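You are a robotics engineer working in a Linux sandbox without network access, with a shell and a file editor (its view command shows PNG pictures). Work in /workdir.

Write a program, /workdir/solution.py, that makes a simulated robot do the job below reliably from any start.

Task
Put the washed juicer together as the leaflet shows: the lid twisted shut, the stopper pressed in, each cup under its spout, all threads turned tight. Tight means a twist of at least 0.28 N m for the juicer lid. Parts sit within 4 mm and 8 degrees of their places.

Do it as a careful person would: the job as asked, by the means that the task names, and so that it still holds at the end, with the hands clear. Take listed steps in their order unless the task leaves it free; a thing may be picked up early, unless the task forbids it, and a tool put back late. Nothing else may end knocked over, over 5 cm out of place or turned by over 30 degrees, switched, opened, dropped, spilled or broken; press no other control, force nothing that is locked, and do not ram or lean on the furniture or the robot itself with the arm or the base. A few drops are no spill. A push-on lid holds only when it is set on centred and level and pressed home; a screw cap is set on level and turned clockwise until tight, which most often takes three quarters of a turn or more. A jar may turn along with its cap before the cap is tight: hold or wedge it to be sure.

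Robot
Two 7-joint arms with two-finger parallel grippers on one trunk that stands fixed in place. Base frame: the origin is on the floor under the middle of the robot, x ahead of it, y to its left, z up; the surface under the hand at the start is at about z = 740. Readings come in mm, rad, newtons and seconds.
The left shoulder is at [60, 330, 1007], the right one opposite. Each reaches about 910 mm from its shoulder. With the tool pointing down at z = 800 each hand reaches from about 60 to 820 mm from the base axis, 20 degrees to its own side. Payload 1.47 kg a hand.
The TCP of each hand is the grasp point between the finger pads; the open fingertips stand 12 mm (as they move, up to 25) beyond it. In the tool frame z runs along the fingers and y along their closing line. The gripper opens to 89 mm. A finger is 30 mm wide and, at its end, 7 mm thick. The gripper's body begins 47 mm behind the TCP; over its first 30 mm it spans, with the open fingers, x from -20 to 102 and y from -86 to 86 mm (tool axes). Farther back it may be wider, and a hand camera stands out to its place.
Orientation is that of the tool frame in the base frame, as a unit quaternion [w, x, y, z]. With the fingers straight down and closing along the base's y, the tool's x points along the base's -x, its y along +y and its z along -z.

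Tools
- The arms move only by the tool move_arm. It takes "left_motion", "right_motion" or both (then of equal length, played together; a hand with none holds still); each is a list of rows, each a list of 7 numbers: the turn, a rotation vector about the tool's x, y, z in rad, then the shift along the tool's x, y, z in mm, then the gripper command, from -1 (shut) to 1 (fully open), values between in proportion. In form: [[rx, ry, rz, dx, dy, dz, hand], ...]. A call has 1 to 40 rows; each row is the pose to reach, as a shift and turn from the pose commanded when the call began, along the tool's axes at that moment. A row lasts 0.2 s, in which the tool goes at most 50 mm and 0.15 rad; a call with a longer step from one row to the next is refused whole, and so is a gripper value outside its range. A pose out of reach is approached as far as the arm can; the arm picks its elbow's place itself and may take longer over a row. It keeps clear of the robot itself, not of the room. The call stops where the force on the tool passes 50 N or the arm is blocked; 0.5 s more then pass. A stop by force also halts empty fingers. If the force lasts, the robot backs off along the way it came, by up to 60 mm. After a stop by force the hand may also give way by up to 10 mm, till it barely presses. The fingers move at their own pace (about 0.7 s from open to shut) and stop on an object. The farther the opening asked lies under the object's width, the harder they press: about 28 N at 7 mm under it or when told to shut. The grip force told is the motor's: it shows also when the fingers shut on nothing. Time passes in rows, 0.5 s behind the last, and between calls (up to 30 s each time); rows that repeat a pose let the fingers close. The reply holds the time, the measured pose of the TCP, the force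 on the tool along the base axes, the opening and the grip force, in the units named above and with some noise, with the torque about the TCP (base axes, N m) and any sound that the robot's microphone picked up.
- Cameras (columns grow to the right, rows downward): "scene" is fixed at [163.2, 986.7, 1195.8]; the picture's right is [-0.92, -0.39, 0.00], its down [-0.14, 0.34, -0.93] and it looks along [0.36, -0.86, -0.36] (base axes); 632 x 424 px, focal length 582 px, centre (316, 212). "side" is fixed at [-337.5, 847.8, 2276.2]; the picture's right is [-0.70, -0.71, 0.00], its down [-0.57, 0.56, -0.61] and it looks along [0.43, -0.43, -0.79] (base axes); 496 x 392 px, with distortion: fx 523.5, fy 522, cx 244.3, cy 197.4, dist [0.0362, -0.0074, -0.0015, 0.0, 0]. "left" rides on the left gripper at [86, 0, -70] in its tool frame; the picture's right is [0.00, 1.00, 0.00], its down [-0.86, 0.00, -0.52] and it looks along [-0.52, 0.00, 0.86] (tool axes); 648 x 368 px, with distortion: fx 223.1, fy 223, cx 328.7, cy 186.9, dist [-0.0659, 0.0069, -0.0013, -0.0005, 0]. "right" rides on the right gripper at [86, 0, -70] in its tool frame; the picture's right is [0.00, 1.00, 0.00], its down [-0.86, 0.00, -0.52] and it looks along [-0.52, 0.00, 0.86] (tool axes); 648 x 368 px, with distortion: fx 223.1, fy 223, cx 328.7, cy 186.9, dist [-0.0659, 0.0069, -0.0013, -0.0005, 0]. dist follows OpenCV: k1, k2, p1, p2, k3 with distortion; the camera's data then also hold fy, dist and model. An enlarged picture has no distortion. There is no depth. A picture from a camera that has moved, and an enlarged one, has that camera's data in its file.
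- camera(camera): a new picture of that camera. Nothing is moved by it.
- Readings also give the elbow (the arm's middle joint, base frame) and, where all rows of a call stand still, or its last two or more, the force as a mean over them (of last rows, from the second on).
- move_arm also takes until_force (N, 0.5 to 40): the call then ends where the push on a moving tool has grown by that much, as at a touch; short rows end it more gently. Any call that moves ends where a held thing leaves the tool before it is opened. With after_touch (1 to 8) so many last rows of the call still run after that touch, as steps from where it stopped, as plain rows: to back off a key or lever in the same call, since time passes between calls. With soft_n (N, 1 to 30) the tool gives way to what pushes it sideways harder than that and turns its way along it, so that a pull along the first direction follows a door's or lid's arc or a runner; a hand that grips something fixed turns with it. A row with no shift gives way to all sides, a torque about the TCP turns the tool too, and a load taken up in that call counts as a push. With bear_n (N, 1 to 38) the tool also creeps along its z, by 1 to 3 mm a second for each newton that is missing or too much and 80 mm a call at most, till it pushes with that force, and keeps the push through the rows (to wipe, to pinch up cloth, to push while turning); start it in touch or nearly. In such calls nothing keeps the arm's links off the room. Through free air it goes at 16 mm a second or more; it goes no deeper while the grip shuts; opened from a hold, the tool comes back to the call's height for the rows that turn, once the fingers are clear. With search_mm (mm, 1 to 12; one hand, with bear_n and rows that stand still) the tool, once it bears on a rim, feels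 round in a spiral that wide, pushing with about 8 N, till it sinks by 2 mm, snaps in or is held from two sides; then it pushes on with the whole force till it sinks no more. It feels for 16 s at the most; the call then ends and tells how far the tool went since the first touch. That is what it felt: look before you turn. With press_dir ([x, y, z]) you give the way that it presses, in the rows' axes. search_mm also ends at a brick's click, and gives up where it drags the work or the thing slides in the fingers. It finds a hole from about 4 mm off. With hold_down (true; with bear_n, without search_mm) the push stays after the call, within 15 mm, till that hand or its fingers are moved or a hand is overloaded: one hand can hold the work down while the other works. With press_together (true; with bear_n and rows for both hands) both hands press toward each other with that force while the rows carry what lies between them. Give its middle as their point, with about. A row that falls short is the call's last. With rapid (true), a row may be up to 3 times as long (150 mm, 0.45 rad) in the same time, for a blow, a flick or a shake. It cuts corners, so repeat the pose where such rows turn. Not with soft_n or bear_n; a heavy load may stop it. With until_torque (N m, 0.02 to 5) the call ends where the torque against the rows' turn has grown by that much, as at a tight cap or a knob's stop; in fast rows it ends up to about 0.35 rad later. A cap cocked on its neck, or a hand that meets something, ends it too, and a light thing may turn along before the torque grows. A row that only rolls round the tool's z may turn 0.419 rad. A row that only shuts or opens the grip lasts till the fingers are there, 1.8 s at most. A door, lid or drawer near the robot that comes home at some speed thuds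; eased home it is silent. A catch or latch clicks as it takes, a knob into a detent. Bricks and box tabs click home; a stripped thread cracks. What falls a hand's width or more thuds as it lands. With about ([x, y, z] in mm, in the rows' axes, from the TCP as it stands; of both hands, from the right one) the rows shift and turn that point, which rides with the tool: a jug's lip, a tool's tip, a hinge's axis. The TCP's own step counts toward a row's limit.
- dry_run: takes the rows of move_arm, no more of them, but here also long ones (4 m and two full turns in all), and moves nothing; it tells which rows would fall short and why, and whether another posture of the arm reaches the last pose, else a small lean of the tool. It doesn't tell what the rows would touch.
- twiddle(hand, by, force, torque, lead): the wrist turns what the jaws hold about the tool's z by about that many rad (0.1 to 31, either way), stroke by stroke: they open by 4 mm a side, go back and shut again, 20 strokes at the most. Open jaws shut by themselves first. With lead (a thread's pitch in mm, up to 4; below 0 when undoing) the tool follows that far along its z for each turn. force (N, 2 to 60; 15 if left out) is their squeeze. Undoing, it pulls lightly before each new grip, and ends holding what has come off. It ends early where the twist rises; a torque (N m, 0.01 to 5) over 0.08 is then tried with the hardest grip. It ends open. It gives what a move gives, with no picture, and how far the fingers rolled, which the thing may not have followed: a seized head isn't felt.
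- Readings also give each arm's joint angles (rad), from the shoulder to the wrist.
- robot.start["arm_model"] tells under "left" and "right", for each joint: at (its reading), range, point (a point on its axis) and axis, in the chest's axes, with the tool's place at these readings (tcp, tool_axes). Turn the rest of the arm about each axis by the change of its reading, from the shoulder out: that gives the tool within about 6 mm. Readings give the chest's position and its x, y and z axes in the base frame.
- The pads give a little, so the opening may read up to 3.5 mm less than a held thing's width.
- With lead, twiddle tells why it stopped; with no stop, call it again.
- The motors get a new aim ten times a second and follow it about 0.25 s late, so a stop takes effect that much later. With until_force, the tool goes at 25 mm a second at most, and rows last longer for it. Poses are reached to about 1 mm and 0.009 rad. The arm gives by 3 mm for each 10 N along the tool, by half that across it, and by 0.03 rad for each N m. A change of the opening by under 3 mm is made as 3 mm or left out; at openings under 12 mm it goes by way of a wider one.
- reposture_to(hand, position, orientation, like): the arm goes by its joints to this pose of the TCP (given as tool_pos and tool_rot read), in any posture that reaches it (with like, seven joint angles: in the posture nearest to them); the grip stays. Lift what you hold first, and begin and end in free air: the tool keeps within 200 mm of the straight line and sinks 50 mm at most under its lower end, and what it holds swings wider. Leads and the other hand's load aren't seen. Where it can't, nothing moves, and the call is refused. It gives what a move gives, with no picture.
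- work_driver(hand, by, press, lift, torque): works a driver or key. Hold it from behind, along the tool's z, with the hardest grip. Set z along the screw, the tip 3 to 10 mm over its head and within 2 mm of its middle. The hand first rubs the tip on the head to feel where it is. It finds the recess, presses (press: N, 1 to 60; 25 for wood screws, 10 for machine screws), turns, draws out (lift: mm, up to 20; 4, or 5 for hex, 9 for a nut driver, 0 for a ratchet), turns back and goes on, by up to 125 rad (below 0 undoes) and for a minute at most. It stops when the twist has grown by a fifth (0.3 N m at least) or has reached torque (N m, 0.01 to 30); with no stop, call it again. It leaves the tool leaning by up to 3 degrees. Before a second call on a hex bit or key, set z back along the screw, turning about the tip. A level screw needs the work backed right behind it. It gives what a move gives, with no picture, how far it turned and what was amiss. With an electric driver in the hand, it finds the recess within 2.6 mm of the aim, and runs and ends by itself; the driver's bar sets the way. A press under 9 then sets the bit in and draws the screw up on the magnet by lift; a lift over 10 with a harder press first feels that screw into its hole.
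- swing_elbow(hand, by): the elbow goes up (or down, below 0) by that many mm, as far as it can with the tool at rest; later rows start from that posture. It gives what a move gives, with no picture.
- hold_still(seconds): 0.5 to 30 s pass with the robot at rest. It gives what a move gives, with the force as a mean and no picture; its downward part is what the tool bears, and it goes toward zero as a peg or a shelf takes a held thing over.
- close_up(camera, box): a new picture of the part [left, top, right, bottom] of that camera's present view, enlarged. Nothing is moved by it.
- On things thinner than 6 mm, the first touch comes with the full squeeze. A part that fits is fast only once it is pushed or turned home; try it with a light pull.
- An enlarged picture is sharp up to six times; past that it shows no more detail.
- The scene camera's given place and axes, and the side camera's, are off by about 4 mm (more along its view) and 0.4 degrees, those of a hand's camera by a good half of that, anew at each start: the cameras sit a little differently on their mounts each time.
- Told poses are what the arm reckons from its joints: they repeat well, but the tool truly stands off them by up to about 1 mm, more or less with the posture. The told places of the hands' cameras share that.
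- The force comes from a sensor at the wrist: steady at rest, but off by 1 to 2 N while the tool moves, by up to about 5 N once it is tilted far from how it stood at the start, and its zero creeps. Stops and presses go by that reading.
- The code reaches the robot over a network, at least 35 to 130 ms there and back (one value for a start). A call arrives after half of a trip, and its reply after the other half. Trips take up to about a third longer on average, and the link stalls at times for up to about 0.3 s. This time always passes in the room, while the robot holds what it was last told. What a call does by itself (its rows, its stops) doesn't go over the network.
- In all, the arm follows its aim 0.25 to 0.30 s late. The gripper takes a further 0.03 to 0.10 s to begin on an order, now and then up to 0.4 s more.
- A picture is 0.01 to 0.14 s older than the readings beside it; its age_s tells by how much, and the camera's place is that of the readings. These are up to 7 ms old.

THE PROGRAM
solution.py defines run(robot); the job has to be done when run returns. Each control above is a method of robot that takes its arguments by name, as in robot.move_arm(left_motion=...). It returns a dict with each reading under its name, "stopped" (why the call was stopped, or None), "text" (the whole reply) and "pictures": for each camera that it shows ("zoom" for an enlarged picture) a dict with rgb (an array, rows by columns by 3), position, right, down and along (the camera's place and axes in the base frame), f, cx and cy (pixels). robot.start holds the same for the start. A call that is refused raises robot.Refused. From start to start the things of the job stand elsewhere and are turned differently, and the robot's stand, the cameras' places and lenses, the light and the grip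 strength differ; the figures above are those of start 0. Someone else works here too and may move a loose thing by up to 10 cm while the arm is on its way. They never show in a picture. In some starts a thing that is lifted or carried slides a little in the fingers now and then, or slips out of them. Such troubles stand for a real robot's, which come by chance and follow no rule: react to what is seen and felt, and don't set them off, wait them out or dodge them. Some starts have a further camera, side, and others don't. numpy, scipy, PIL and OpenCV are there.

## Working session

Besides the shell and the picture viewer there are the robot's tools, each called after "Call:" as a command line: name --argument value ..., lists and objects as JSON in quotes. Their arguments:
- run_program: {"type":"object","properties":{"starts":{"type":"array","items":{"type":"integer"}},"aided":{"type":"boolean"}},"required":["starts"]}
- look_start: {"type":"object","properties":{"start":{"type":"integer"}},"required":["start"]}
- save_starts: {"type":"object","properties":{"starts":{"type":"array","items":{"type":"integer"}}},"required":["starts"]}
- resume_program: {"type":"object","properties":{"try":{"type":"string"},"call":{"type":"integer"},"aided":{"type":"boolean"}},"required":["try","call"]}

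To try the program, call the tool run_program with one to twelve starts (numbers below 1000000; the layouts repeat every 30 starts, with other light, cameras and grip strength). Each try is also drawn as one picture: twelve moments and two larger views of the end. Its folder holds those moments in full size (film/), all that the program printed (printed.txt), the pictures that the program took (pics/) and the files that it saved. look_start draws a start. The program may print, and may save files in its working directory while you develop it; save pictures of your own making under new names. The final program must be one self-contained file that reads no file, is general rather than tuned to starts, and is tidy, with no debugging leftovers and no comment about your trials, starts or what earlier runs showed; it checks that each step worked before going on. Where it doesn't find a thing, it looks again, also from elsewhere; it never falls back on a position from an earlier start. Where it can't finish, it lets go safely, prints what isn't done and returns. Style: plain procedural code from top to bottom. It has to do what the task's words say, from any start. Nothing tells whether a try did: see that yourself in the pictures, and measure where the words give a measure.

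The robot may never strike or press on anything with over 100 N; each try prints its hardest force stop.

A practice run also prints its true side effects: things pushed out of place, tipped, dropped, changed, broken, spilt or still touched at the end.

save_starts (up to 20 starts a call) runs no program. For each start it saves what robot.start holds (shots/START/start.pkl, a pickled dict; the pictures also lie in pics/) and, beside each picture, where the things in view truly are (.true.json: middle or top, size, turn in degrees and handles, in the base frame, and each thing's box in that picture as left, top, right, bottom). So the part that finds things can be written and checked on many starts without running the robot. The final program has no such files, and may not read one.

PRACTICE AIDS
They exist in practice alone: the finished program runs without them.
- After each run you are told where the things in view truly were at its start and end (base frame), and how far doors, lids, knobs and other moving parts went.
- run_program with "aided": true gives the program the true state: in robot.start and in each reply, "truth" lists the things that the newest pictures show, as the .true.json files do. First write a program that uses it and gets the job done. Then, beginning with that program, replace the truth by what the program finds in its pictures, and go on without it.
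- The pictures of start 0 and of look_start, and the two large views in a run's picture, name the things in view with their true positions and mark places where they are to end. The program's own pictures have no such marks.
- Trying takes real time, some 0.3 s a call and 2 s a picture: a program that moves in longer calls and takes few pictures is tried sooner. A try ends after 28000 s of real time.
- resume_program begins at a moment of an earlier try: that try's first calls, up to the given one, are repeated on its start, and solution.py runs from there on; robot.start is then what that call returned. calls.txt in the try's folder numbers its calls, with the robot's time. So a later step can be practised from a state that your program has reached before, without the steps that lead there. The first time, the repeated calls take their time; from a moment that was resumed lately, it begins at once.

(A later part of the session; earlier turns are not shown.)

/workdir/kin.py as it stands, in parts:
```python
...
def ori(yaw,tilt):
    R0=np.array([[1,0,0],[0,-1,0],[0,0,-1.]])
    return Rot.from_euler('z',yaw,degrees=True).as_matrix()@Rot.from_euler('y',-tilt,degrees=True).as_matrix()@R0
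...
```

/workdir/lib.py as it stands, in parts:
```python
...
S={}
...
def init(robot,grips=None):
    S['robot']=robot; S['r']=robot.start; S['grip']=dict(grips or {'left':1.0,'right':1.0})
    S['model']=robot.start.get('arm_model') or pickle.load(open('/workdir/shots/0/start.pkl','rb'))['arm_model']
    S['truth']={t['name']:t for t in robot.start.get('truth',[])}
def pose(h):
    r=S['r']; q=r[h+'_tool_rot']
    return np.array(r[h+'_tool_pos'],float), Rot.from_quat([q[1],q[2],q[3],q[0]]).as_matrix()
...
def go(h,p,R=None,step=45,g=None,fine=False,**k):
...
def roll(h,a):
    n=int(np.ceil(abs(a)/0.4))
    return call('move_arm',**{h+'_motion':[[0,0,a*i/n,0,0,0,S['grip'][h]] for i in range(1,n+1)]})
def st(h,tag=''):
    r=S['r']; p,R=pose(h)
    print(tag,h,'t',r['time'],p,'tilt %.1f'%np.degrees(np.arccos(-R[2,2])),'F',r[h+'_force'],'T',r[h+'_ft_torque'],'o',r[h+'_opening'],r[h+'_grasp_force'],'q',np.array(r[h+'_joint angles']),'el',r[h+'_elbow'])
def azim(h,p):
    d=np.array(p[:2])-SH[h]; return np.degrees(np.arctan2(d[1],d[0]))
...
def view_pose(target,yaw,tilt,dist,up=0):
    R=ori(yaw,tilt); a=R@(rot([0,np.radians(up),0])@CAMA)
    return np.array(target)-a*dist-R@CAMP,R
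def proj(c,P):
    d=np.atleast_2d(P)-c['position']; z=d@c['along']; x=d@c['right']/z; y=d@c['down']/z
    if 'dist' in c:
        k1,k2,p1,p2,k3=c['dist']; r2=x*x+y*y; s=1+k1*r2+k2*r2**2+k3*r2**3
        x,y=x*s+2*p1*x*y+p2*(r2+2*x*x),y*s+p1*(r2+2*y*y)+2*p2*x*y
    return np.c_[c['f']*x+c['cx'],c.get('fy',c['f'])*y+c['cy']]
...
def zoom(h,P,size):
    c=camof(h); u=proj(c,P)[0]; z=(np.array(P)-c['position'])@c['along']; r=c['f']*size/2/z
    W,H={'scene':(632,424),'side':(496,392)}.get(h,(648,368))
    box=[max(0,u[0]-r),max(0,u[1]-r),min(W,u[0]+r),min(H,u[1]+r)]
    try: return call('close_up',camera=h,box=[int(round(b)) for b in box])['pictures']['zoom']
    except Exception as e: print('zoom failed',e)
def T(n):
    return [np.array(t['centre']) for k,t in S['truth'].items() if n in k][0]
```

View /workdir/m.png

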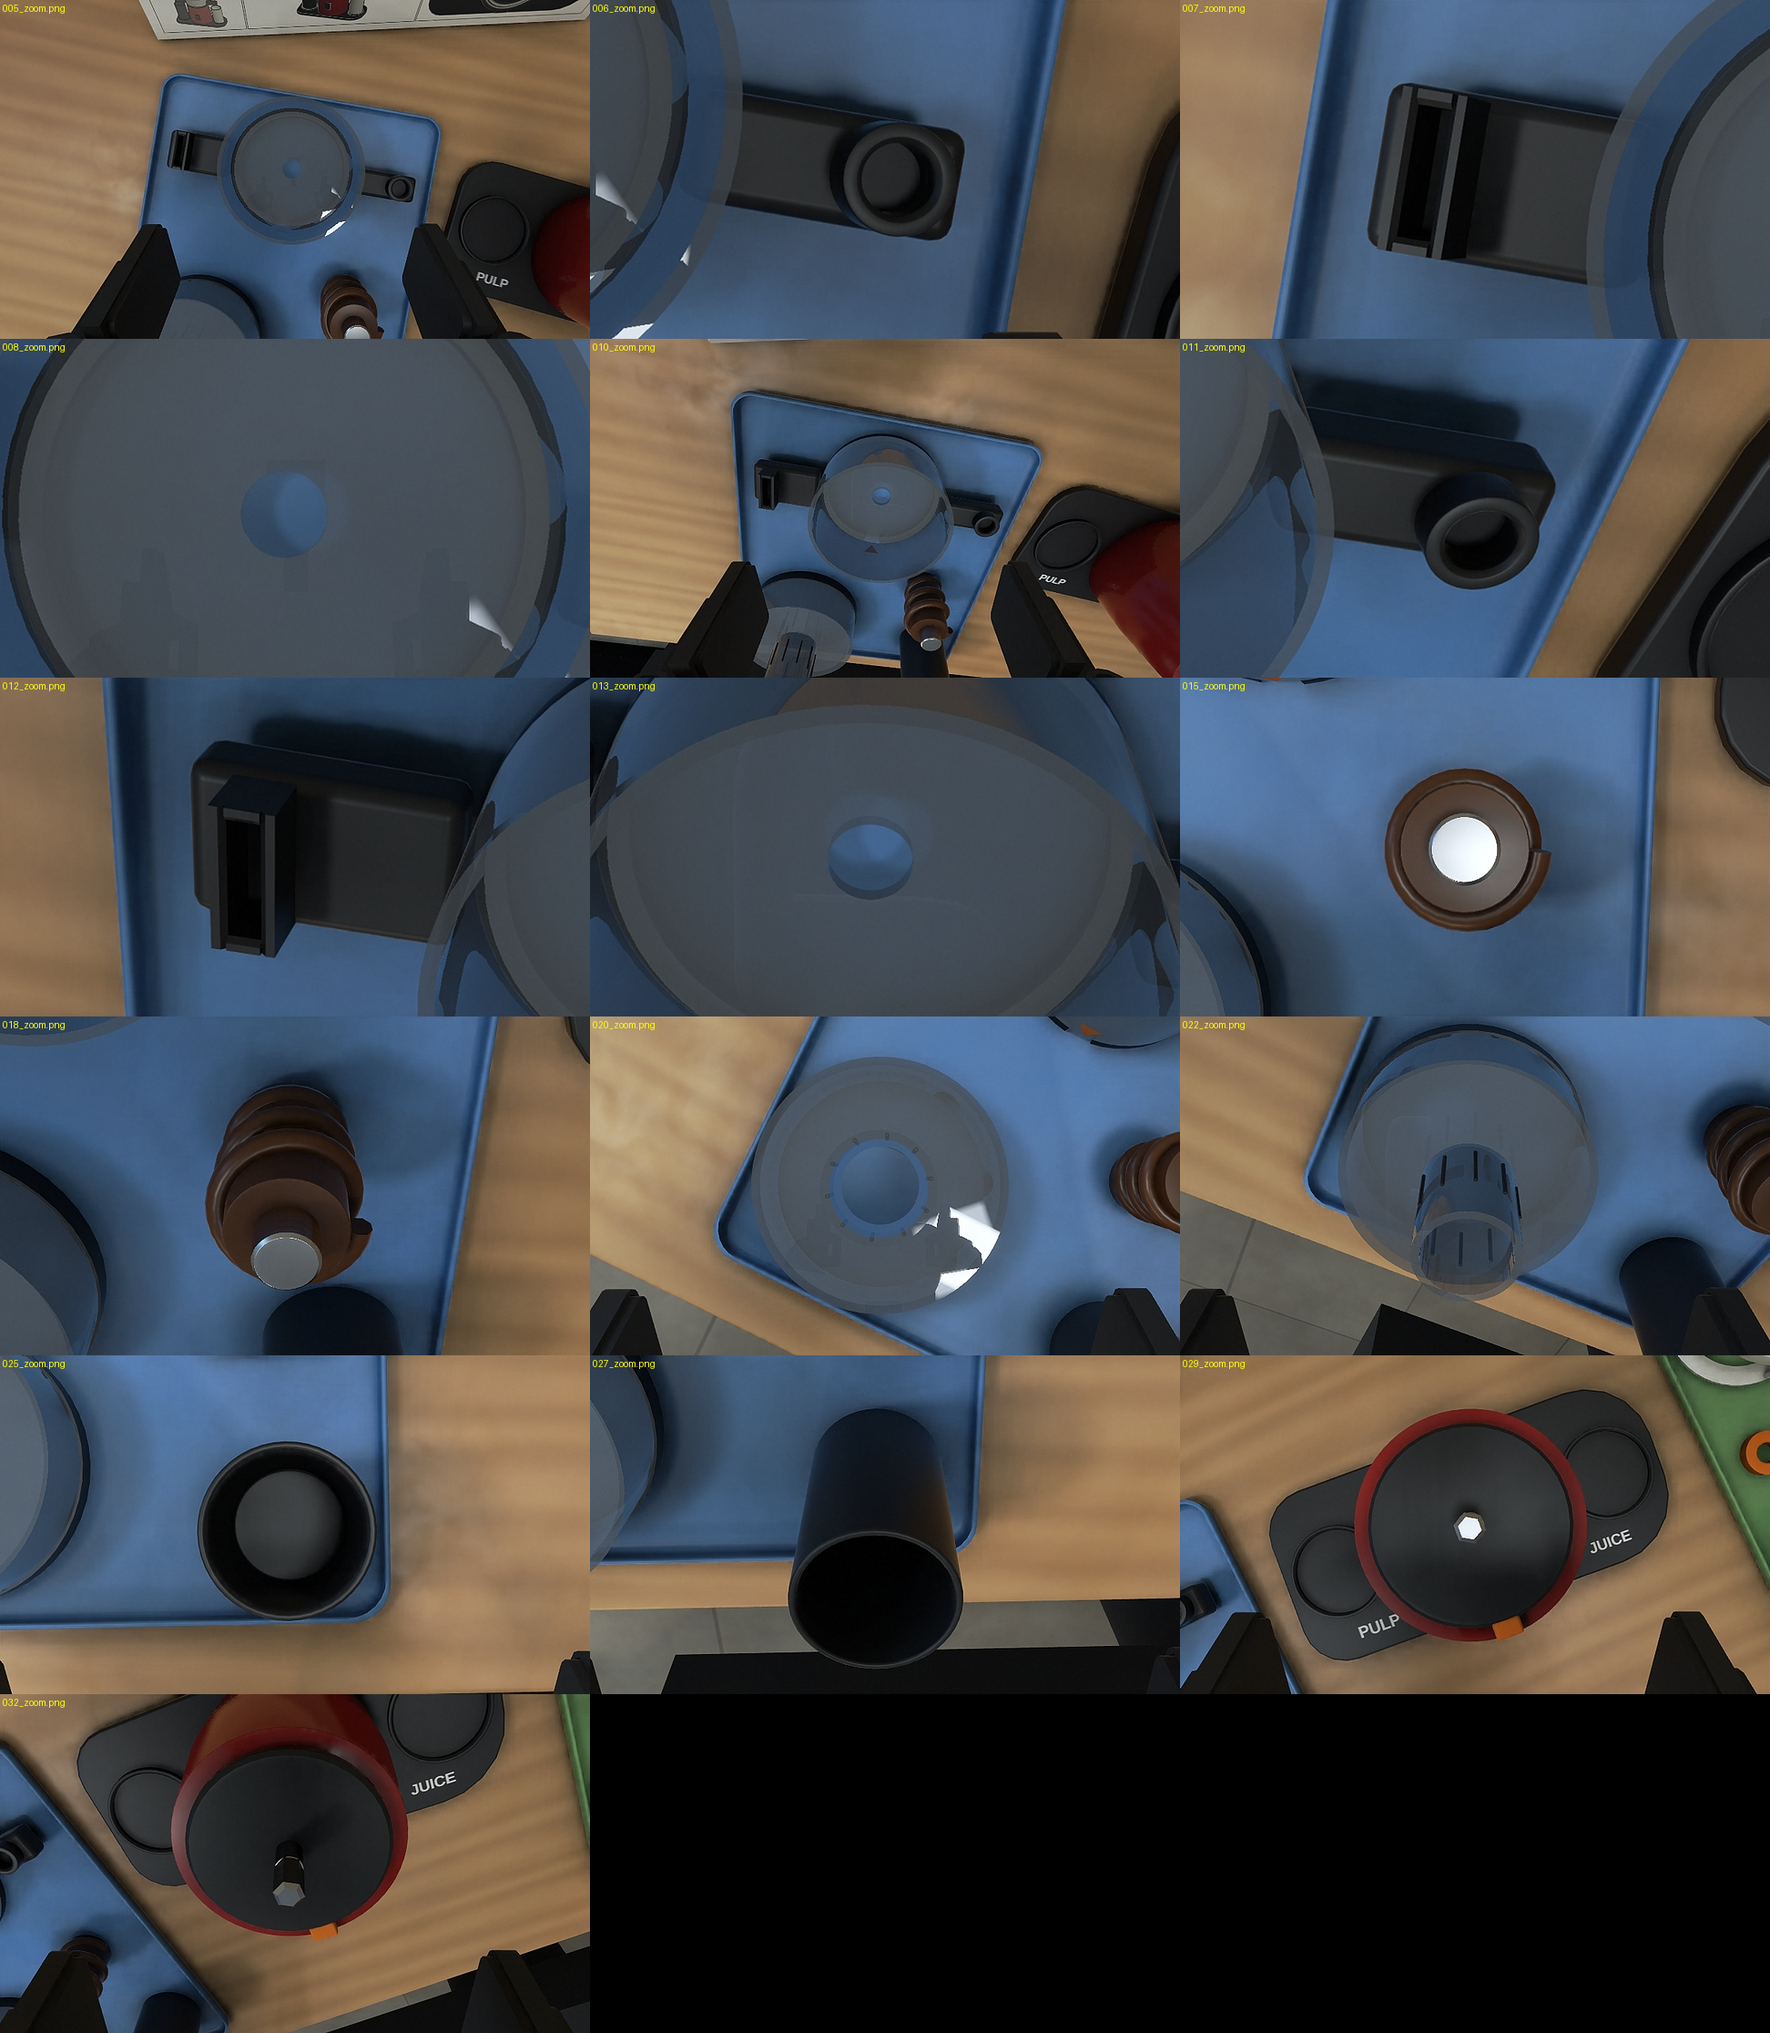

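View /workdir/m2.png

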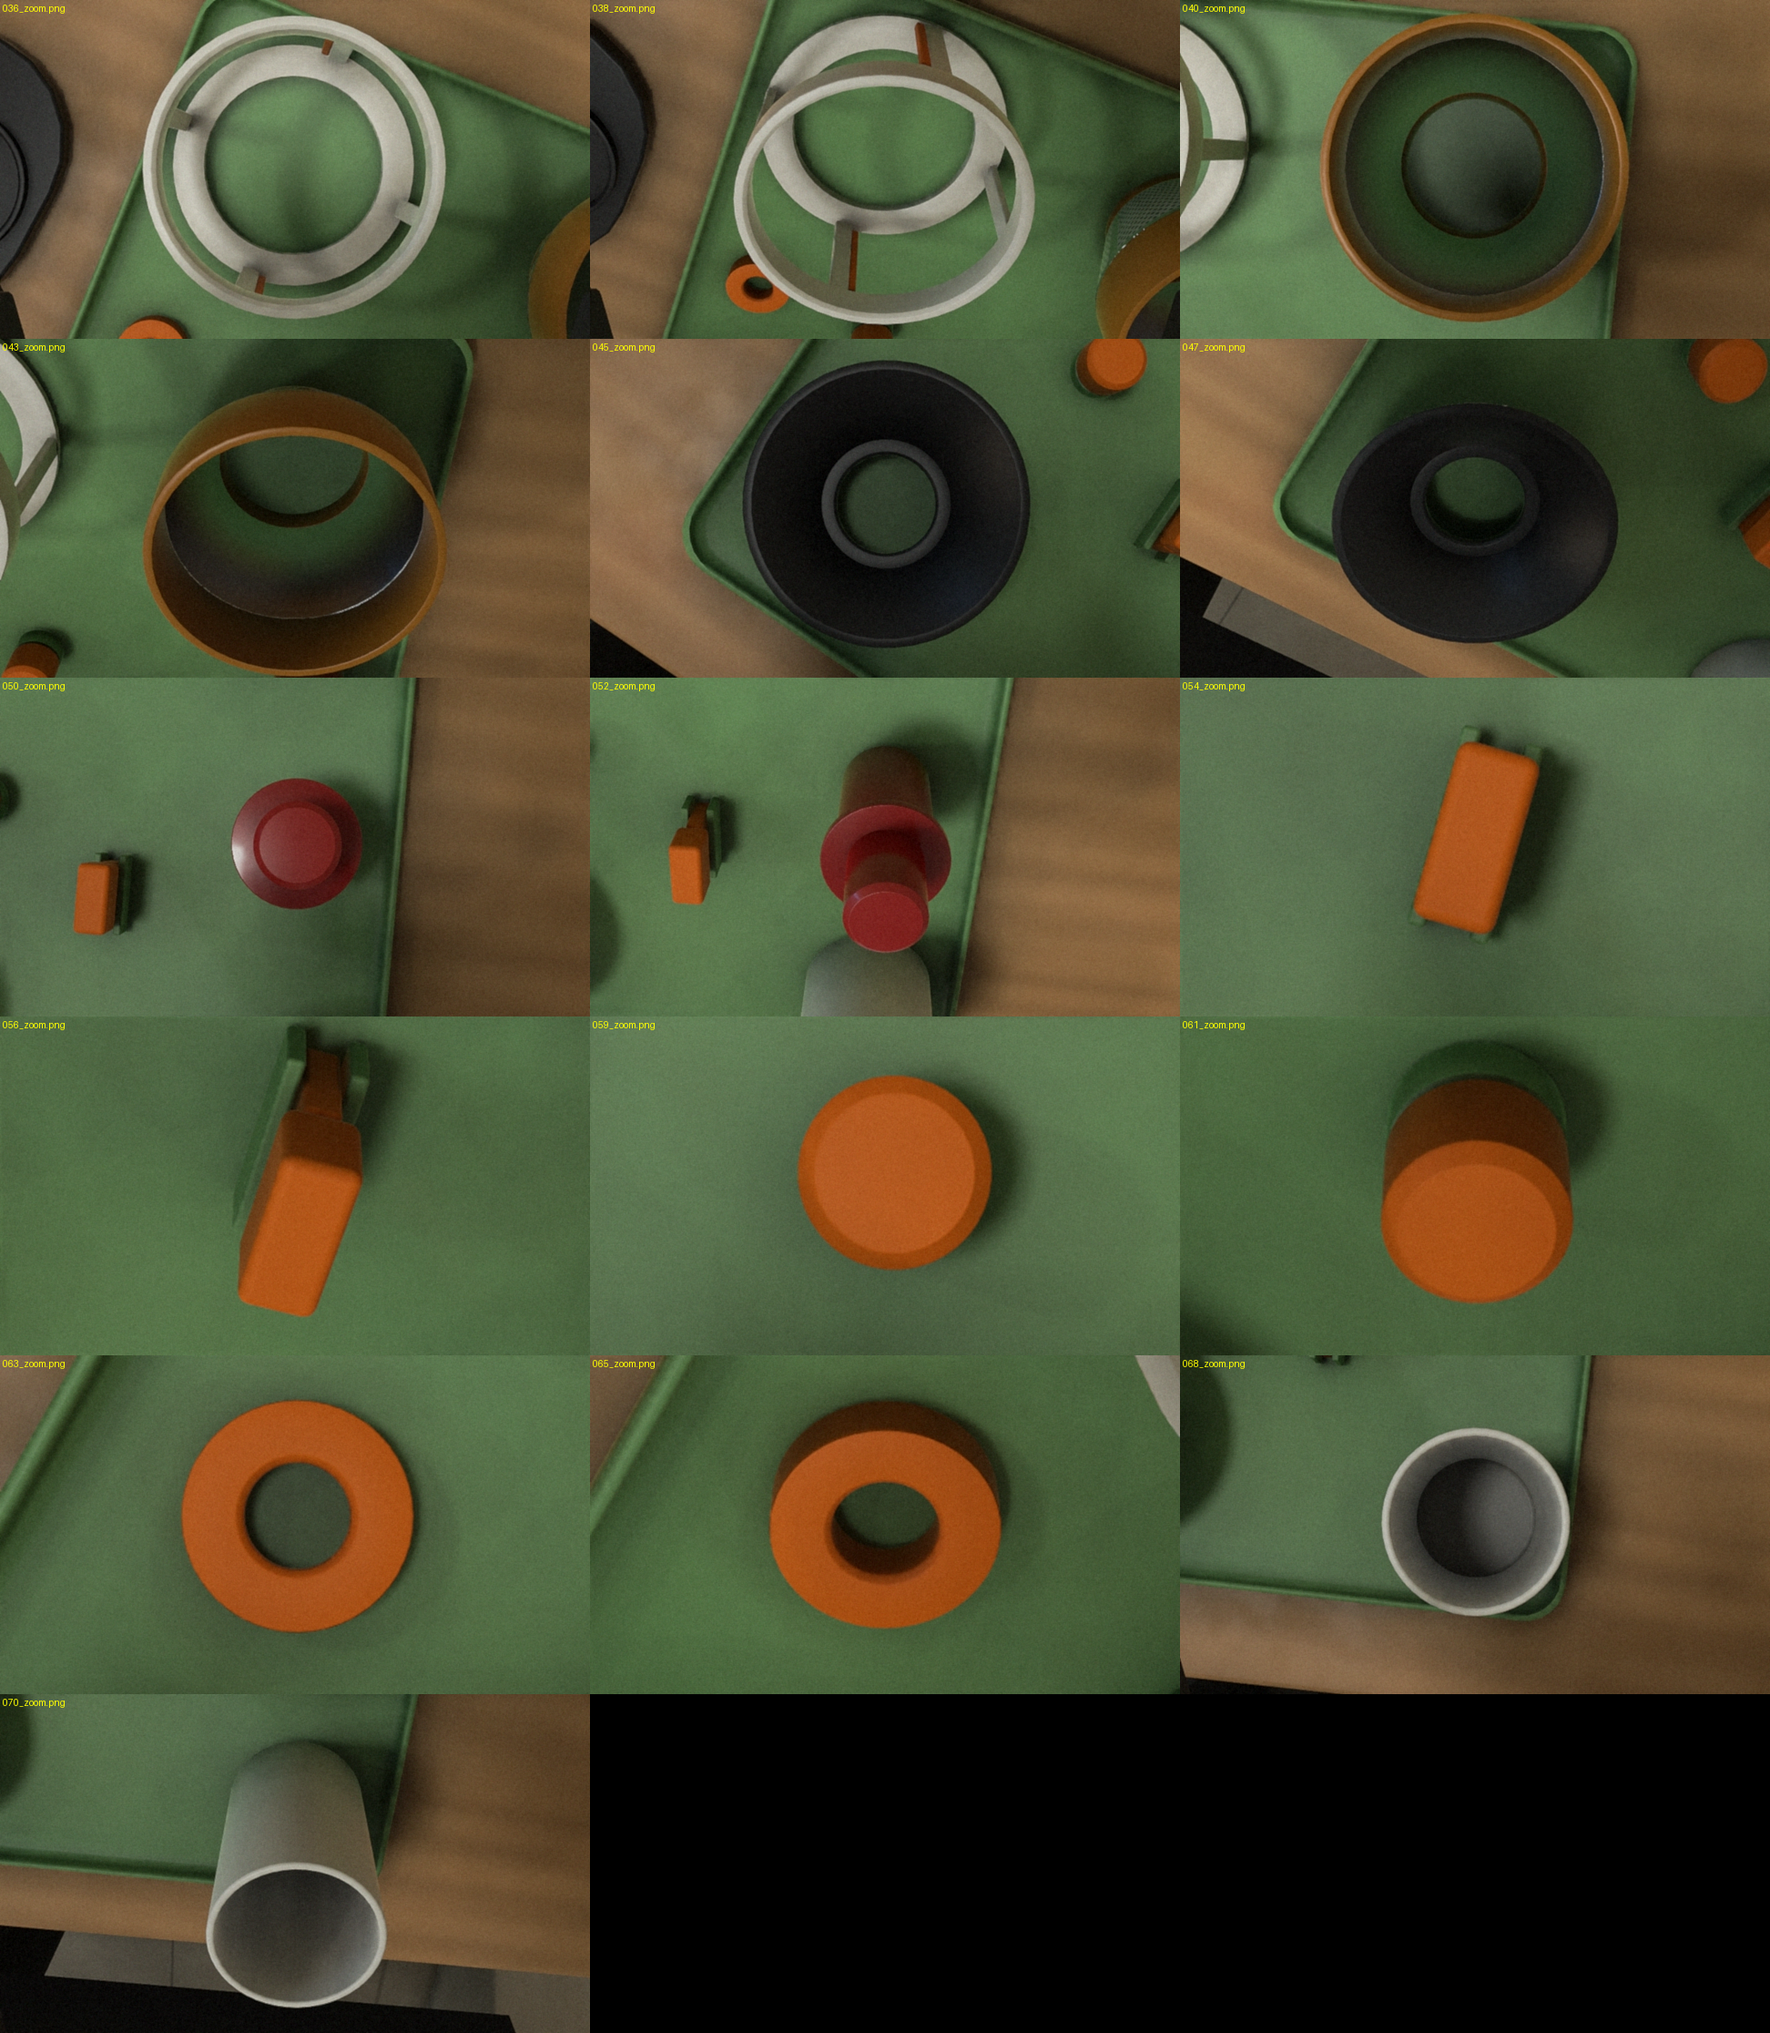

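```bash
cd /workdir; cat > tools.py <<'E'
import numpy as np, json, cv2, glob
from PIL import Image
from scipy.ndimage import map_coordinates, gaussian_filter
from scipy.optimize import least_squares
from lib import proj, rot
np.set_printoptions(precision=2,suppress=True,linewidth=170)
def load(run,n,kind='zoom'):
    d=run if '/' in str(run) else glob.glob('/workdir/runs/%03d_*'%run)[0]
    f=f'{d}/pics/{n:03d}_{kind}'
    c=json.load(open(f+'.json'))
    for k in('position','right','down','along'): c[k]=np.array(c[k])
    c['rgb']=np.array(Image.open(f+'.png').convert('RGB'))
    return c
def samp(img,uv):
    sh=uv.shape[:-1]; m=uv.reshape(-1,1,2).astype(np.float32)
    out=np.concatenate([cv2.remap(img,m[i:i+30000],None,cv2.INTER_LINEAR,borderMode=cv2.BORDER_REPLICATE) for i in range(0,len(m),30000)])
    return out.reshape(*sh,-1)
def prep(c,s=1.0):
    return cv2.GaussianBlur(np.sqrt(c['rgb'].astype(np.float32)+4)*16,(0,0),s)
def circ(x,y,z,r,n=120):
    a=np.arange(n)*2*np.pi/n
    return np.c_[x+r*np.cos(a),y+r*np.sin(a),np.full(n,z)]
def normals(u):
    t=np.roll(u,-1,0)-np.roll(u,1,0); t/=np.linalg.norm(t,axis=1)[:,None]; return np.c_[t[:,1],-t[:,0]]
def edges(img,u,n,w):
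    s=np.arange(-w-1,w+1.01,0.5); p=samp(img,u[:,None]+n[:,None]*s[None,:,None])
    g=np.linalg.norm(p[:,4:]-p[:,:-4],axis=2); s=s[2:-2]
    k=np.clip(g.argmax(1),1,len(s)-2); i=np.arange(len(u)); a,b,c=g[i,k-1],g[i,k],g[i,k+1]
    return s[k]+0.25*np.clip((a-c)/(a-2*b+c-1e-6),-2,2),b
def fitc(c,x,y,z,r,ws=(12,6,3,2)):
    img=prep(c); p=np.array([x,y,r],float)
    for w in ws:
        u=proj(c,circ(p[0],p[1],z,p[2])); n=normals(u); d,b=edges(img,u,n,w); e=u+n*d[:,None]
        res=least_squares(lambda q:((proj(c,circ(q[0],q[1],z,q[2]))-e)*n).sum(1),p,loss='cauchy',f_scale=max(0.4,w/6)); p=res.x
    return p,np.median(np.abs(res.fun))
def profile(c,x,y,zs,rs,pct=40):
    img=prep(c); out=np.zeros((len(zs),len(rs)))
    for i,z in enumerate(zs):
        for j,r in enumerate(rs):
            u=proj(c,circ(x,y,z,r,72)); n=normals(u)
            out[i,j]=np.percentile(np.linalg.norm(samp(img,u+n)-samp(img,u-n),axis=1),pct)
    return out
def draw(c,curves,name=None,gain=1.0,dots=True):
    im=np.clip(255*(c['rgb']/255.)**(1/gain),0,255).astype(np.uint8).copy()
    cols=[(255,255,0),(0,255,255),(255,0,255),(0,255,0),(255,255,255)]
    for k,P in enumerate(curves):
        for u in proj(c,P):
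            a,b=int(round(u[0])),int(round(u[1]))
            if 0<=a<im.shape[1] and 0<=b<im.shape[0]: im[b,a]=cols[k%5]
    if name: Image.fromarray(im).save(name)
    return im
def grid(ims,nc,name):
    h=max(i.shape[0] for i in ims); w=max(i.shape[1] for i in ims); nr=(len(ims)+nc-1)//nc
    o=np.zeros((h*nr,w*nc,3),np.uint8)
    for k,i in enumerate(ims): o[k//nc*h:k//nc*h+i.shape[0],k%nc*w:k%nc*w+i.shape[1]]=i
    Image.fromarray(o).save(name)
E
cat > t1.py <<'E'
from tools import *
for name,ns,x,y,z,r in [('cage',(36,38),558,-132,809,53),('strainer',(40,43),561,-280,820,48),('hopper',(45,47),355,-130,786,49),('pusher',(50,52),440,-300,836,13),('stopper',(59,61),446,-170,768,11),('seal',(63,65),456,-105,753,15.5),('wcup',(68,70),336,-300,844,29),
  ('bowl',(5,10),542,417,810,57.5),('auger',(15,18),428,347,825,8),('lid',(20,22),360,480,806,61.5),('bcup',(25,27),330,325,844,29),('motor',(29,32),506,110,880,55)]:
    for n in ns:
        c=load(5,n); p,e=fitc(c,x,y,z,r,(20,10,5,3,2)); print(name,n,p-[x,y,0],round(e,2),round(c['f']))
E
python3 t1.py; python3 -c "import matplotlib; print(matplotlib.__version__)"; python3 -c "import cv2,scipy; print(cv2.__version__,scipy.__version__)"
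```

```text
cage 36 [ 1.51  1.46 55.18] 0.1 715
cage 38 [ 1.47  1.51 54.91] 0.14 721
strainer 40 [ 0.98 -0.56 48.11] 0.62 792
strainer 43 [ 3.3   0.34 47.71] 0.65 800
hopper 45 [ 2.69  0.54 48.55] 0.69 785
hopper 47 [ 1.83  1.66 49.86] 0.18 785
pusher 50 [-2.7   0.31 15.52] 1.04 824
pusher 52 [ 2.91  0.86 13.15] 0.23 832
stopper 59 [ 1.46  1.12 11.24] 0.1 2441
stopper 61 [ 1.52  1.42 11.17] 0.14 2441
seal 63 [ 1.29  1.36 16.25] 0.1 2072
seal 65 [ 1.7   1.28 16.16] 0.11 2072
wcup 68 [ 1.54  0.52 29.62] 0.11 763
wcup 70 [ 0.05  0.24 28.29] 0.5 762
bowl 5 [ 1.53  0.9  45.87] 0.47 338
bowl 10 [ 0.2   1.21 56.04] 0.47 338
auger 15 [-0.78  2.12  8.83] 0.09 927
auger 18 [-0.12  2.28  9.72] 0.29 938
lid 20 [-1.24  1.7  59.17] 0.13 626
lid 22 [ 3.71  4.25 58.71] 0.13 631
bcup 25 [ 0.29  1.83 27.65] 0.52 762
bcup 27 [-1.41  2.64 27.32] 0.43 770
motor 29 [ 0.7   1.67 53.71] 0.09 538
motor 32 [ 2.6  -1.43 48.83] 0.92 537
4.12.0 1.16.1Traceback (most recent call last):
  File "<string>", line 1, in <module>
    import matplotlib; print(matplotlib.__version__)
    ^^^^^^^^^^^^^^^^^
ModuleNotFoundError: No module named 'matplotlib'
```

```bash
cd /workdir; cat > t2.py <<'E'
from tools import *
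from PIL import ImageDraw
ims=[]
for name,ns,x,y,z,r,dz in [('cage',(36,38),558,-132,809,54,0),('strainer',(40,43),561,-280,820,48,0),('hopper',(45,47),355,-130,786,49,0),('pusher',(50,52),440,-300,836,22,0),('stopper',(59,61),446,-170,770,11,0),('seal',(63,65),456,-105,753,16,0),('wcup',(68,70),336,-300,844,29,0),
  ('bowl',(5,10),542,417,810,57.5,1),('auger',(15,18),428,347,825,25,1),('lid',(20,22),360,480,852,61.5,1),('bcup',(25,27),330,325,844,29,1),('motor',(29,32),506,110,910,66,1)]:
    z0=850 if name=='motor' else 740
    zs=np.arange(z+5,z0,-0.5); rs=np.arange(2,r+4,0.25)
    c=load(5,ns[0]); off=(1.5,1.2) if dz==0 else (0.3,1.8)
    # radial profile in the top view, as seen at the top height
    p=profile(c,x+off[0],y+off[1],[z],rs)[0]
    pk=[(rs[i],round(p[i])) for i in range(2,len(rs)-2) if p[i]==p[i-2:i+3].max() and p[i]>4]
    print(name,'camz',c['position'][2],[(float(a),b) for a,b in pk])
E
python3 t2.py
```

```text
cage camz 1046.1 [(29.25, 6), (32.0, 15), (33.0, 10), (43.5, 13), (44.25, 9), (45.5, 6), (48.0, 23), (50.25, 17), (52.5, 6), (55.25, 55)]
strainer camz 1051.3 [(22.5, 20), (41.25, 28), (43.25, 8), (45.0, 6), (46.75, 41), (47.75, 11), (49.5, 27)]
hopper camz 1035.1 [(17.0, 13), (18.5, 27), (22.5, 30), (47.0, 22), (48.5, 13), (50.0, 28)]
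pusher camz 1059.9 [(11.25, 18), (13.25, 15), (19.5, 21)]
stopper camz 1025.8 [(9.25, 15), (11.25, 32)]
seal camz 1017.7 [(7.5, 29), (8.5, 11), (16.25, 29)]
wcup camz 1062.8 [(19.0, 8), (20.25, 6), (22.75, 4), (27.25, 33), (29.75, 41)]
bowl camz 1048.0 [(7.0, 10), (44.5, 37), (47.25, 37), (53.75, 7), (55.5, 10), (57.25, 11)]
auger camz 1054.4 [(9.5, 34), (18.0, 40), (20.75, 27)]
lid camz 1067.9 [(14.75, 8), (17.75, 5), (20.5, 5), (39.0, 5), (48.5, 10)]
bcup camz 1063.9 [(16.75, 17), (26.0, 22), (27.75, 46)]
motor camz 1105.8 [(4.25, 111), (6.25, 29), (40.25, 23), (47.0, 18)]
```

```bash
cd /workdir; cat > solution.py <<'E'
import sys; sys.path.insert(0,'/workdir')
from lib import *
def run(robot):
    init(robot)
    roll('left',-2.7); roll('right',2.6)
    log=[]
    def shot(h,n,c,size):
        z=zoom(h,c,size); log.append(dict(h=h,name=n,pic=z,r={k:v for k,v in S['r'].items() if k not in('pictures','truth')}))
    for h,c,size in (('left',T('motor')+[0,0,55],130),('right',T('seal')+[0,0,5],50)):
        for dy,tilt,d in ((0,30,220),(0,0,220),(-70,0,220),(-70,20,240),(70,20,240),(70,0,220),(0,50,240),(0,30,330),(130,0,240),(-130,0,240)):
            if h=='right': d+=40
            if dy==-130: go(h,*view_pose(c,azim(h,c),0,d))
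            p,R=view_pose(c,azim(h,c)+dy,tilt,d)
            go(h,p,R); st(h); shot(h,'cal',c,size)
        go(h,pose(h)[0]+[0,0,40],ori(azim(h,c),0))
        if h=='left': go(h,[350,350,1100],ori(0,0))
    go('right',[350,-300,1150],ori(0,0))
    for n in ['bowl','auger','lid','pulp cup','motor','cage','strainer','hopper','pusher','gate','stopper','seal','juice cup']:
        c=T(n); size=max([t['size'] for k,t in S['truth'].items() if n in k][0])*1.3+10
        shot('scene',n,c,size)
    pickle.dump(log,open('log.pkl','wb'))
E
```

```text
(no output)
```

Call:
run_program --starts '[0]' --aided true

```text
start 0: the program ran to its end; ended at 78 s after 62 calls; force stops 0; side effects: none; picture: runs/006_start0/film.png
truly, at the start (base frame, mm): juicer motor middle [506.0, 110.0, 825.0], turned -96.0 degrees; black pulp cup middle [330.0, 325.0, 794.0], turned -90.0 degrees; white juice cup middle [336.0, -300.0, 794.0], turned -90.0 degrees; juicing bowl middle [542.0, 417.0, 777.0], turned -90.0 degrees; orange shaft seal middle [456.0, -105.0, 748.0], turned -90.0 degrees; white wiper cage middle [558.0, -132.0, 776.0], turned -90.0 degrees; juicer strainer middle [561.0, -280.0, 782.0], turned -90.0 degrees; brown auger middle [428.0, 347.0, 784.0], turned -90.0 degrees; black hopper middle [355.0, -130.0, 765.0], turned -90.0 degrees; red pusher middle [440.0, -300.0, 790.0], turned -90.0 degrees; orange pulp gate middle [413.0, -227.0, 762.0], turned -90.0 degrees; juicer lid middle [360.0, 480.0, 798.0], turned -90.0 degrees; orange juice stopper middle [446.0, -170.0, 757.0], turned -90.0 degrees; blue tray middle [450.0, 417.0, 746.0], turned -90.0 degrees; green tray middle [458.0, -205.0, 748.0], turned -90.0 degrees
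truly, at the end (base frame, mm): juicer motor middle [506.0, 110.0, 825.0], turned -96.0 degrees; black pulp cup middle [330.0, 325.0, 794.0], turned -90.0 degrees; white juice cup middle [336.0, -300.0, 794.0], turned -90.0 degrees; juicing bowl middle [542.0, 417.0, 777.0], turned -90.0 degrees; orange shaft seal middle [456.0, -105.0, 748.0], turned -90.0 degrees; white wiper cage middle [558.0, -132.0, 776.0], turned -90.0 degrees; juicer strainer middle [561.0, -280.0, 782.0], turned -90.0 degrees; brown auger middle [428.0, 347.0, 784.0], turned -90.0 degrees; black hopper middle [355.0, -130.0, 765.0], turned -90.0 degrees; red pusher middle [440.0, -300.0, 790.0], turned -90.0 degrees; orange pulp gate middle [413.0, -227.0, 762.0], turned -90.0 degrees; juicer lid middle [360.0, 480.0, 798.0], turned -90.0 degrees; orange juice stopper middle [446.0, -170.0, 757.0], turned -90.0 degrees; blue tray middle [450.0, 417.0, 746.0], turned -90.0 degrees; green tray middle [458.0, -205.0, 748.0], turned -90.0 degrees; tea towel middle [50.0, -575.0, 999.0], its own corners [[266.0, -569.0, 847.0], [-153.0, -563.0, 833.0], [-162.0, -582.0, 852.0], [245.0, -591.0, 835.0]], 6% lying open
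 1.5] T [0.02, 0.15, -0.04] o 88.8 0.0 q [ 0.34 -0.43  0.1   2.26  0.07  0.79 -0.05] el [-13.0, 350.0, 1295.1]
 left t 25.5 [ 496.5  146.4 1015.6] tilt 0.3 F [0.3, -0.1, -0.1] T [0.01, 0.04, -0.01] o 88.8 0.1 q [-0.06 -0.01  0.45  1.91  0.01  1.24  2.21] el [105.0, 310.0, 1301.2]
 left t 33.7 [ 470.4   93.8 1016. ] tilt 0.2 F [0.1, -0.2, 0.4] T [0.02, 0.02, -0.01] o 88.8 0.0 q [-0.14 -0.02  0.66  1.92  0.01  1.24 -2.21] el [99.0, 302.9, 1301.3]
 right t 43.0 [ 426.5 -122.3  908.9] tilt 30.2 F [-0.2, 0.1, -0.2] T [0.0, -0.03, -0.01] o 88.8 0.0 q [ 0.49 -0.33  0.03  2.79  0.03  0.15 -0.02] el [19.9, -350.4, 1300.9]
 right t 44.5 [498.3 -80.3 906.1] tilt 0.1 F [0.1, 0.1, -0.1] T [-0.01, 0.02, 0.01] o 88.8 0.0 q [ 0.47  0.18  0.05  2.   -0.01  0.96  0.  ] el [150.9, -280.8, 1286.0]
 right t 47.1 [ 492.9 -136.4  904.6] tilt 0.2 F [0.0, -0.2, -0.4] T [0.03, 0.02, 0.01] o 88.8 0.1 q [ 0.48  0.09 -0.06  2.12  0.    0.93  1.13] el [130.0, -296.9, 1294.0]
 right t 48.5 [ 454.6 -104.1  932.6] tilt 20.0 F [0.0, -0.3, -0.6] T [0.01, 0.0, 0.01] o 88.8 0.1 q [ 0.6  -0.05  0.06  2.25 -0.43  0.92  1.62] el [87.9, -307.1, 1302.1]
 right t 52.9 [ 456.5 -106.7  932.8] tilt 20.0 F [-0.3, -0.2, -0.4] T [0.05, -0.03, -0.01] o 88.8 0.0 q [ 1.02 -0.07 -0.64  2.25  0.38  0.9  -1.6 ] el [97.9, -328.9, 1302.0]
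 right t 54.2 [448.3 -57.6 905.6] tilt 0.2 F [-0.1, -0.1, -0.7] T [0.02, -0.01, 0.01] o 88.8 0.1 q [ 1.11  0.1  -0.51  2.12  0.06  0.94 -1.17] el [115.9, -275.0, 1294.1]
 right t 58.5 [ 375.6 -150.4  906.4] tilt 50.0 F [-0.7, -0.4, -0.7] T [0.08, -0.11, 0.01] o 88.8 0.0 q [ 0.08 -0.6   0.72  2.87  2.38  0.15 -1.97] el [-75.1, -305.9, 1270.9]
 right t 60.5 [ 429.2 -120.2 1020. ] tilt 30.0 F [-0.4, -0.4, -0.6] T [0.09, -0.08, 0.02] o 88.8 0.0 q [ 1.85 -0.33 -1.03  2.05  2.57 -0.81 -2.59] el [123.0, -385.0, 1293.3]
   ! move_arm ['right hand out of reach, approached as far as the arm can: row 9 (row 9: joint 6, 7 at its end (1 is at the shoulder); short by 7.0 mm and 0.175 rad)']
 right t 63.1 [ 414.  -103.1  974.7] tilt 19.3 F [0.3, -0.7, -0.5] T [0.1, 0.02, 0.02] o 88.8 0.1 q [ 2.67 -1.41 -1.06  2.05  1.78 -1.65 -3.06] el [335.1, -418.0, 1081.3]
   ! move_arm ['right hand out of reach, approached as far as the arm can: row 8 (row 8: joint 1, 6 at its end (1 is at the shoulder); short by 6.0 mm and 0.052 rad)']
 right t 69.7 [ 445.6 -163.6  923.5] tilt 0.4 F [-0.1, -0.2, -0.3] T [0.04, 0.0, 0.01] o 88.8 0.1 q [ 2.72 -0.71 -1.85  1.74  2.42 -1.27 -0.35] el [265.9, -366.9, 1219.3]
```

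```bash
cd /workdir; cat > t3.py <<'E'
from tools import *
import pickle,sys
log=pickle.load(open(sys.argv[1],'rb'))
def corr(c,e):
    B=np.c_[c['right'],c['down'],c['along']]; d=dict(c); d['position']=c['position']+B@e[:3]; B=B@rot(e[3:]/1000)
    d['right'],d['down'],d['along']=B.T; return d
for h,x,y,z,r in (('left',506,110,880,54),('right',456,-105,753,16)):
    L=[l['pic'] for l in log if l['h']==h and l['name']=='cal']
    ims=[prep(c) for c in L]
    p=np.r_[x,y,z,r,np.zeros(6)]
    for w in (30,20,10,5,3,2):
        obs=[]
        for c,img in zip(L,ims):
            u=proj(corr(c,p[4:]),circ(*p[:4])); n=normals(u); d,b=edges(img,u,n,w); obs.append((u+n*d[:,None],n))
        def res(q): return np.concatenate([((proj(corr(c,q[4:]),circ(*q[:4]))-e)*n).sum(1) for c,(e,n) in zip(L,obs)]+[q[4:]/10])
        s=least_squares(res,p,loss='cauchy',f_scale=max(.5,w/5)); p=s.x
    print(h,p,np.median(np.abs(s.fun)))
    for c in L:
        q,e=fitc(corr(c,p[4:]),*p[:4],(6,3,2)); print('   ',q-p[[0,1,3]],round(e,2))
    grid([draw(corr(c,p[4:]),[circ(*p[:4])],gain=1.5)[::1,140:508] for c in L],5,f'm_{h}.png')
E
python3 t3.py runs/006_start0/log.pkl; cat runs/006_start0/printed.txt | grep '!'
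```

```text
left [506.46 109.79 865.43  58.23   1.65  -0.94  -4.34  -0.24   0.84   7.41] 0.3615212821885292
    [-0.22 -0.24 -0.  ] 0.1
    [-0.13  0.06 -0.03] 0.14
    [-0.   -0.17 -0.01] 0.3
    [ 0.14  0.17 -0.11] 0.21
    [-0.46 -0.03 -0.01] 0.13
    [ 0.44  0.31 -0.22] 0.22
    [ 0.12  0.02 -0.  ] 0.19
    [-0.   -0.02 -0.  ] 0.08
    [ 0.11  0.23 -0.08] 0.15
    [ 0.09 -0.09  0.03] 0.14
right [ 456.14 -103.49  752.77   15.88   -1.6     0.6     6.56   -1.87    3.59   -0.7 ] 0.4225264907636254
    [0.04 0.1  0.01] 0.11
    [ 0.22 -0.31 -0.08] 0.12
    [ 0.01 -0.09 -0.01] 0.11
    [-0.23  0.02  0.  ] 0.18
    [-0.04 -0.02 -0.01] 0.14
    [ 0.22 -0.13 -0.04] 0.14
    [-0.1   0.1  -0.04] 0.16
    [ 0.02 -0.02  0.04] 0.08
    [ 0.    0.01 -0.  ] 0.13
    [ 0.03  0.02 -0.  ] 0.13
   ! move_arm ['right hand out of reach, approached as far as the arm can: row 9 (row 9: joint 6, 7 at its end (1 is at the shoulder); short by 7.0 mm and 0.175 rad)']
   ! move_arm ['right hand out of reach, approached as far as the arm can: row 8 (row 8: joint 1, 6 at its end (1 is at the shoulder); short by 6.0 mm and 0.052 rad)']
```

```bash
cd /workdir; cat > t4.py <<'E'
from tools import *
import pickle,sys
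log=pickle.load(open('runs/006_start0/log.pkl','rb'))
ims=[draw(l['pic'],[],gain=1.6)[:,100:532] for l in log if l['h']=='scene']
grid(ims[:12],4,'m.png')
E
python3 t4.py
```

```text
(no output)
```

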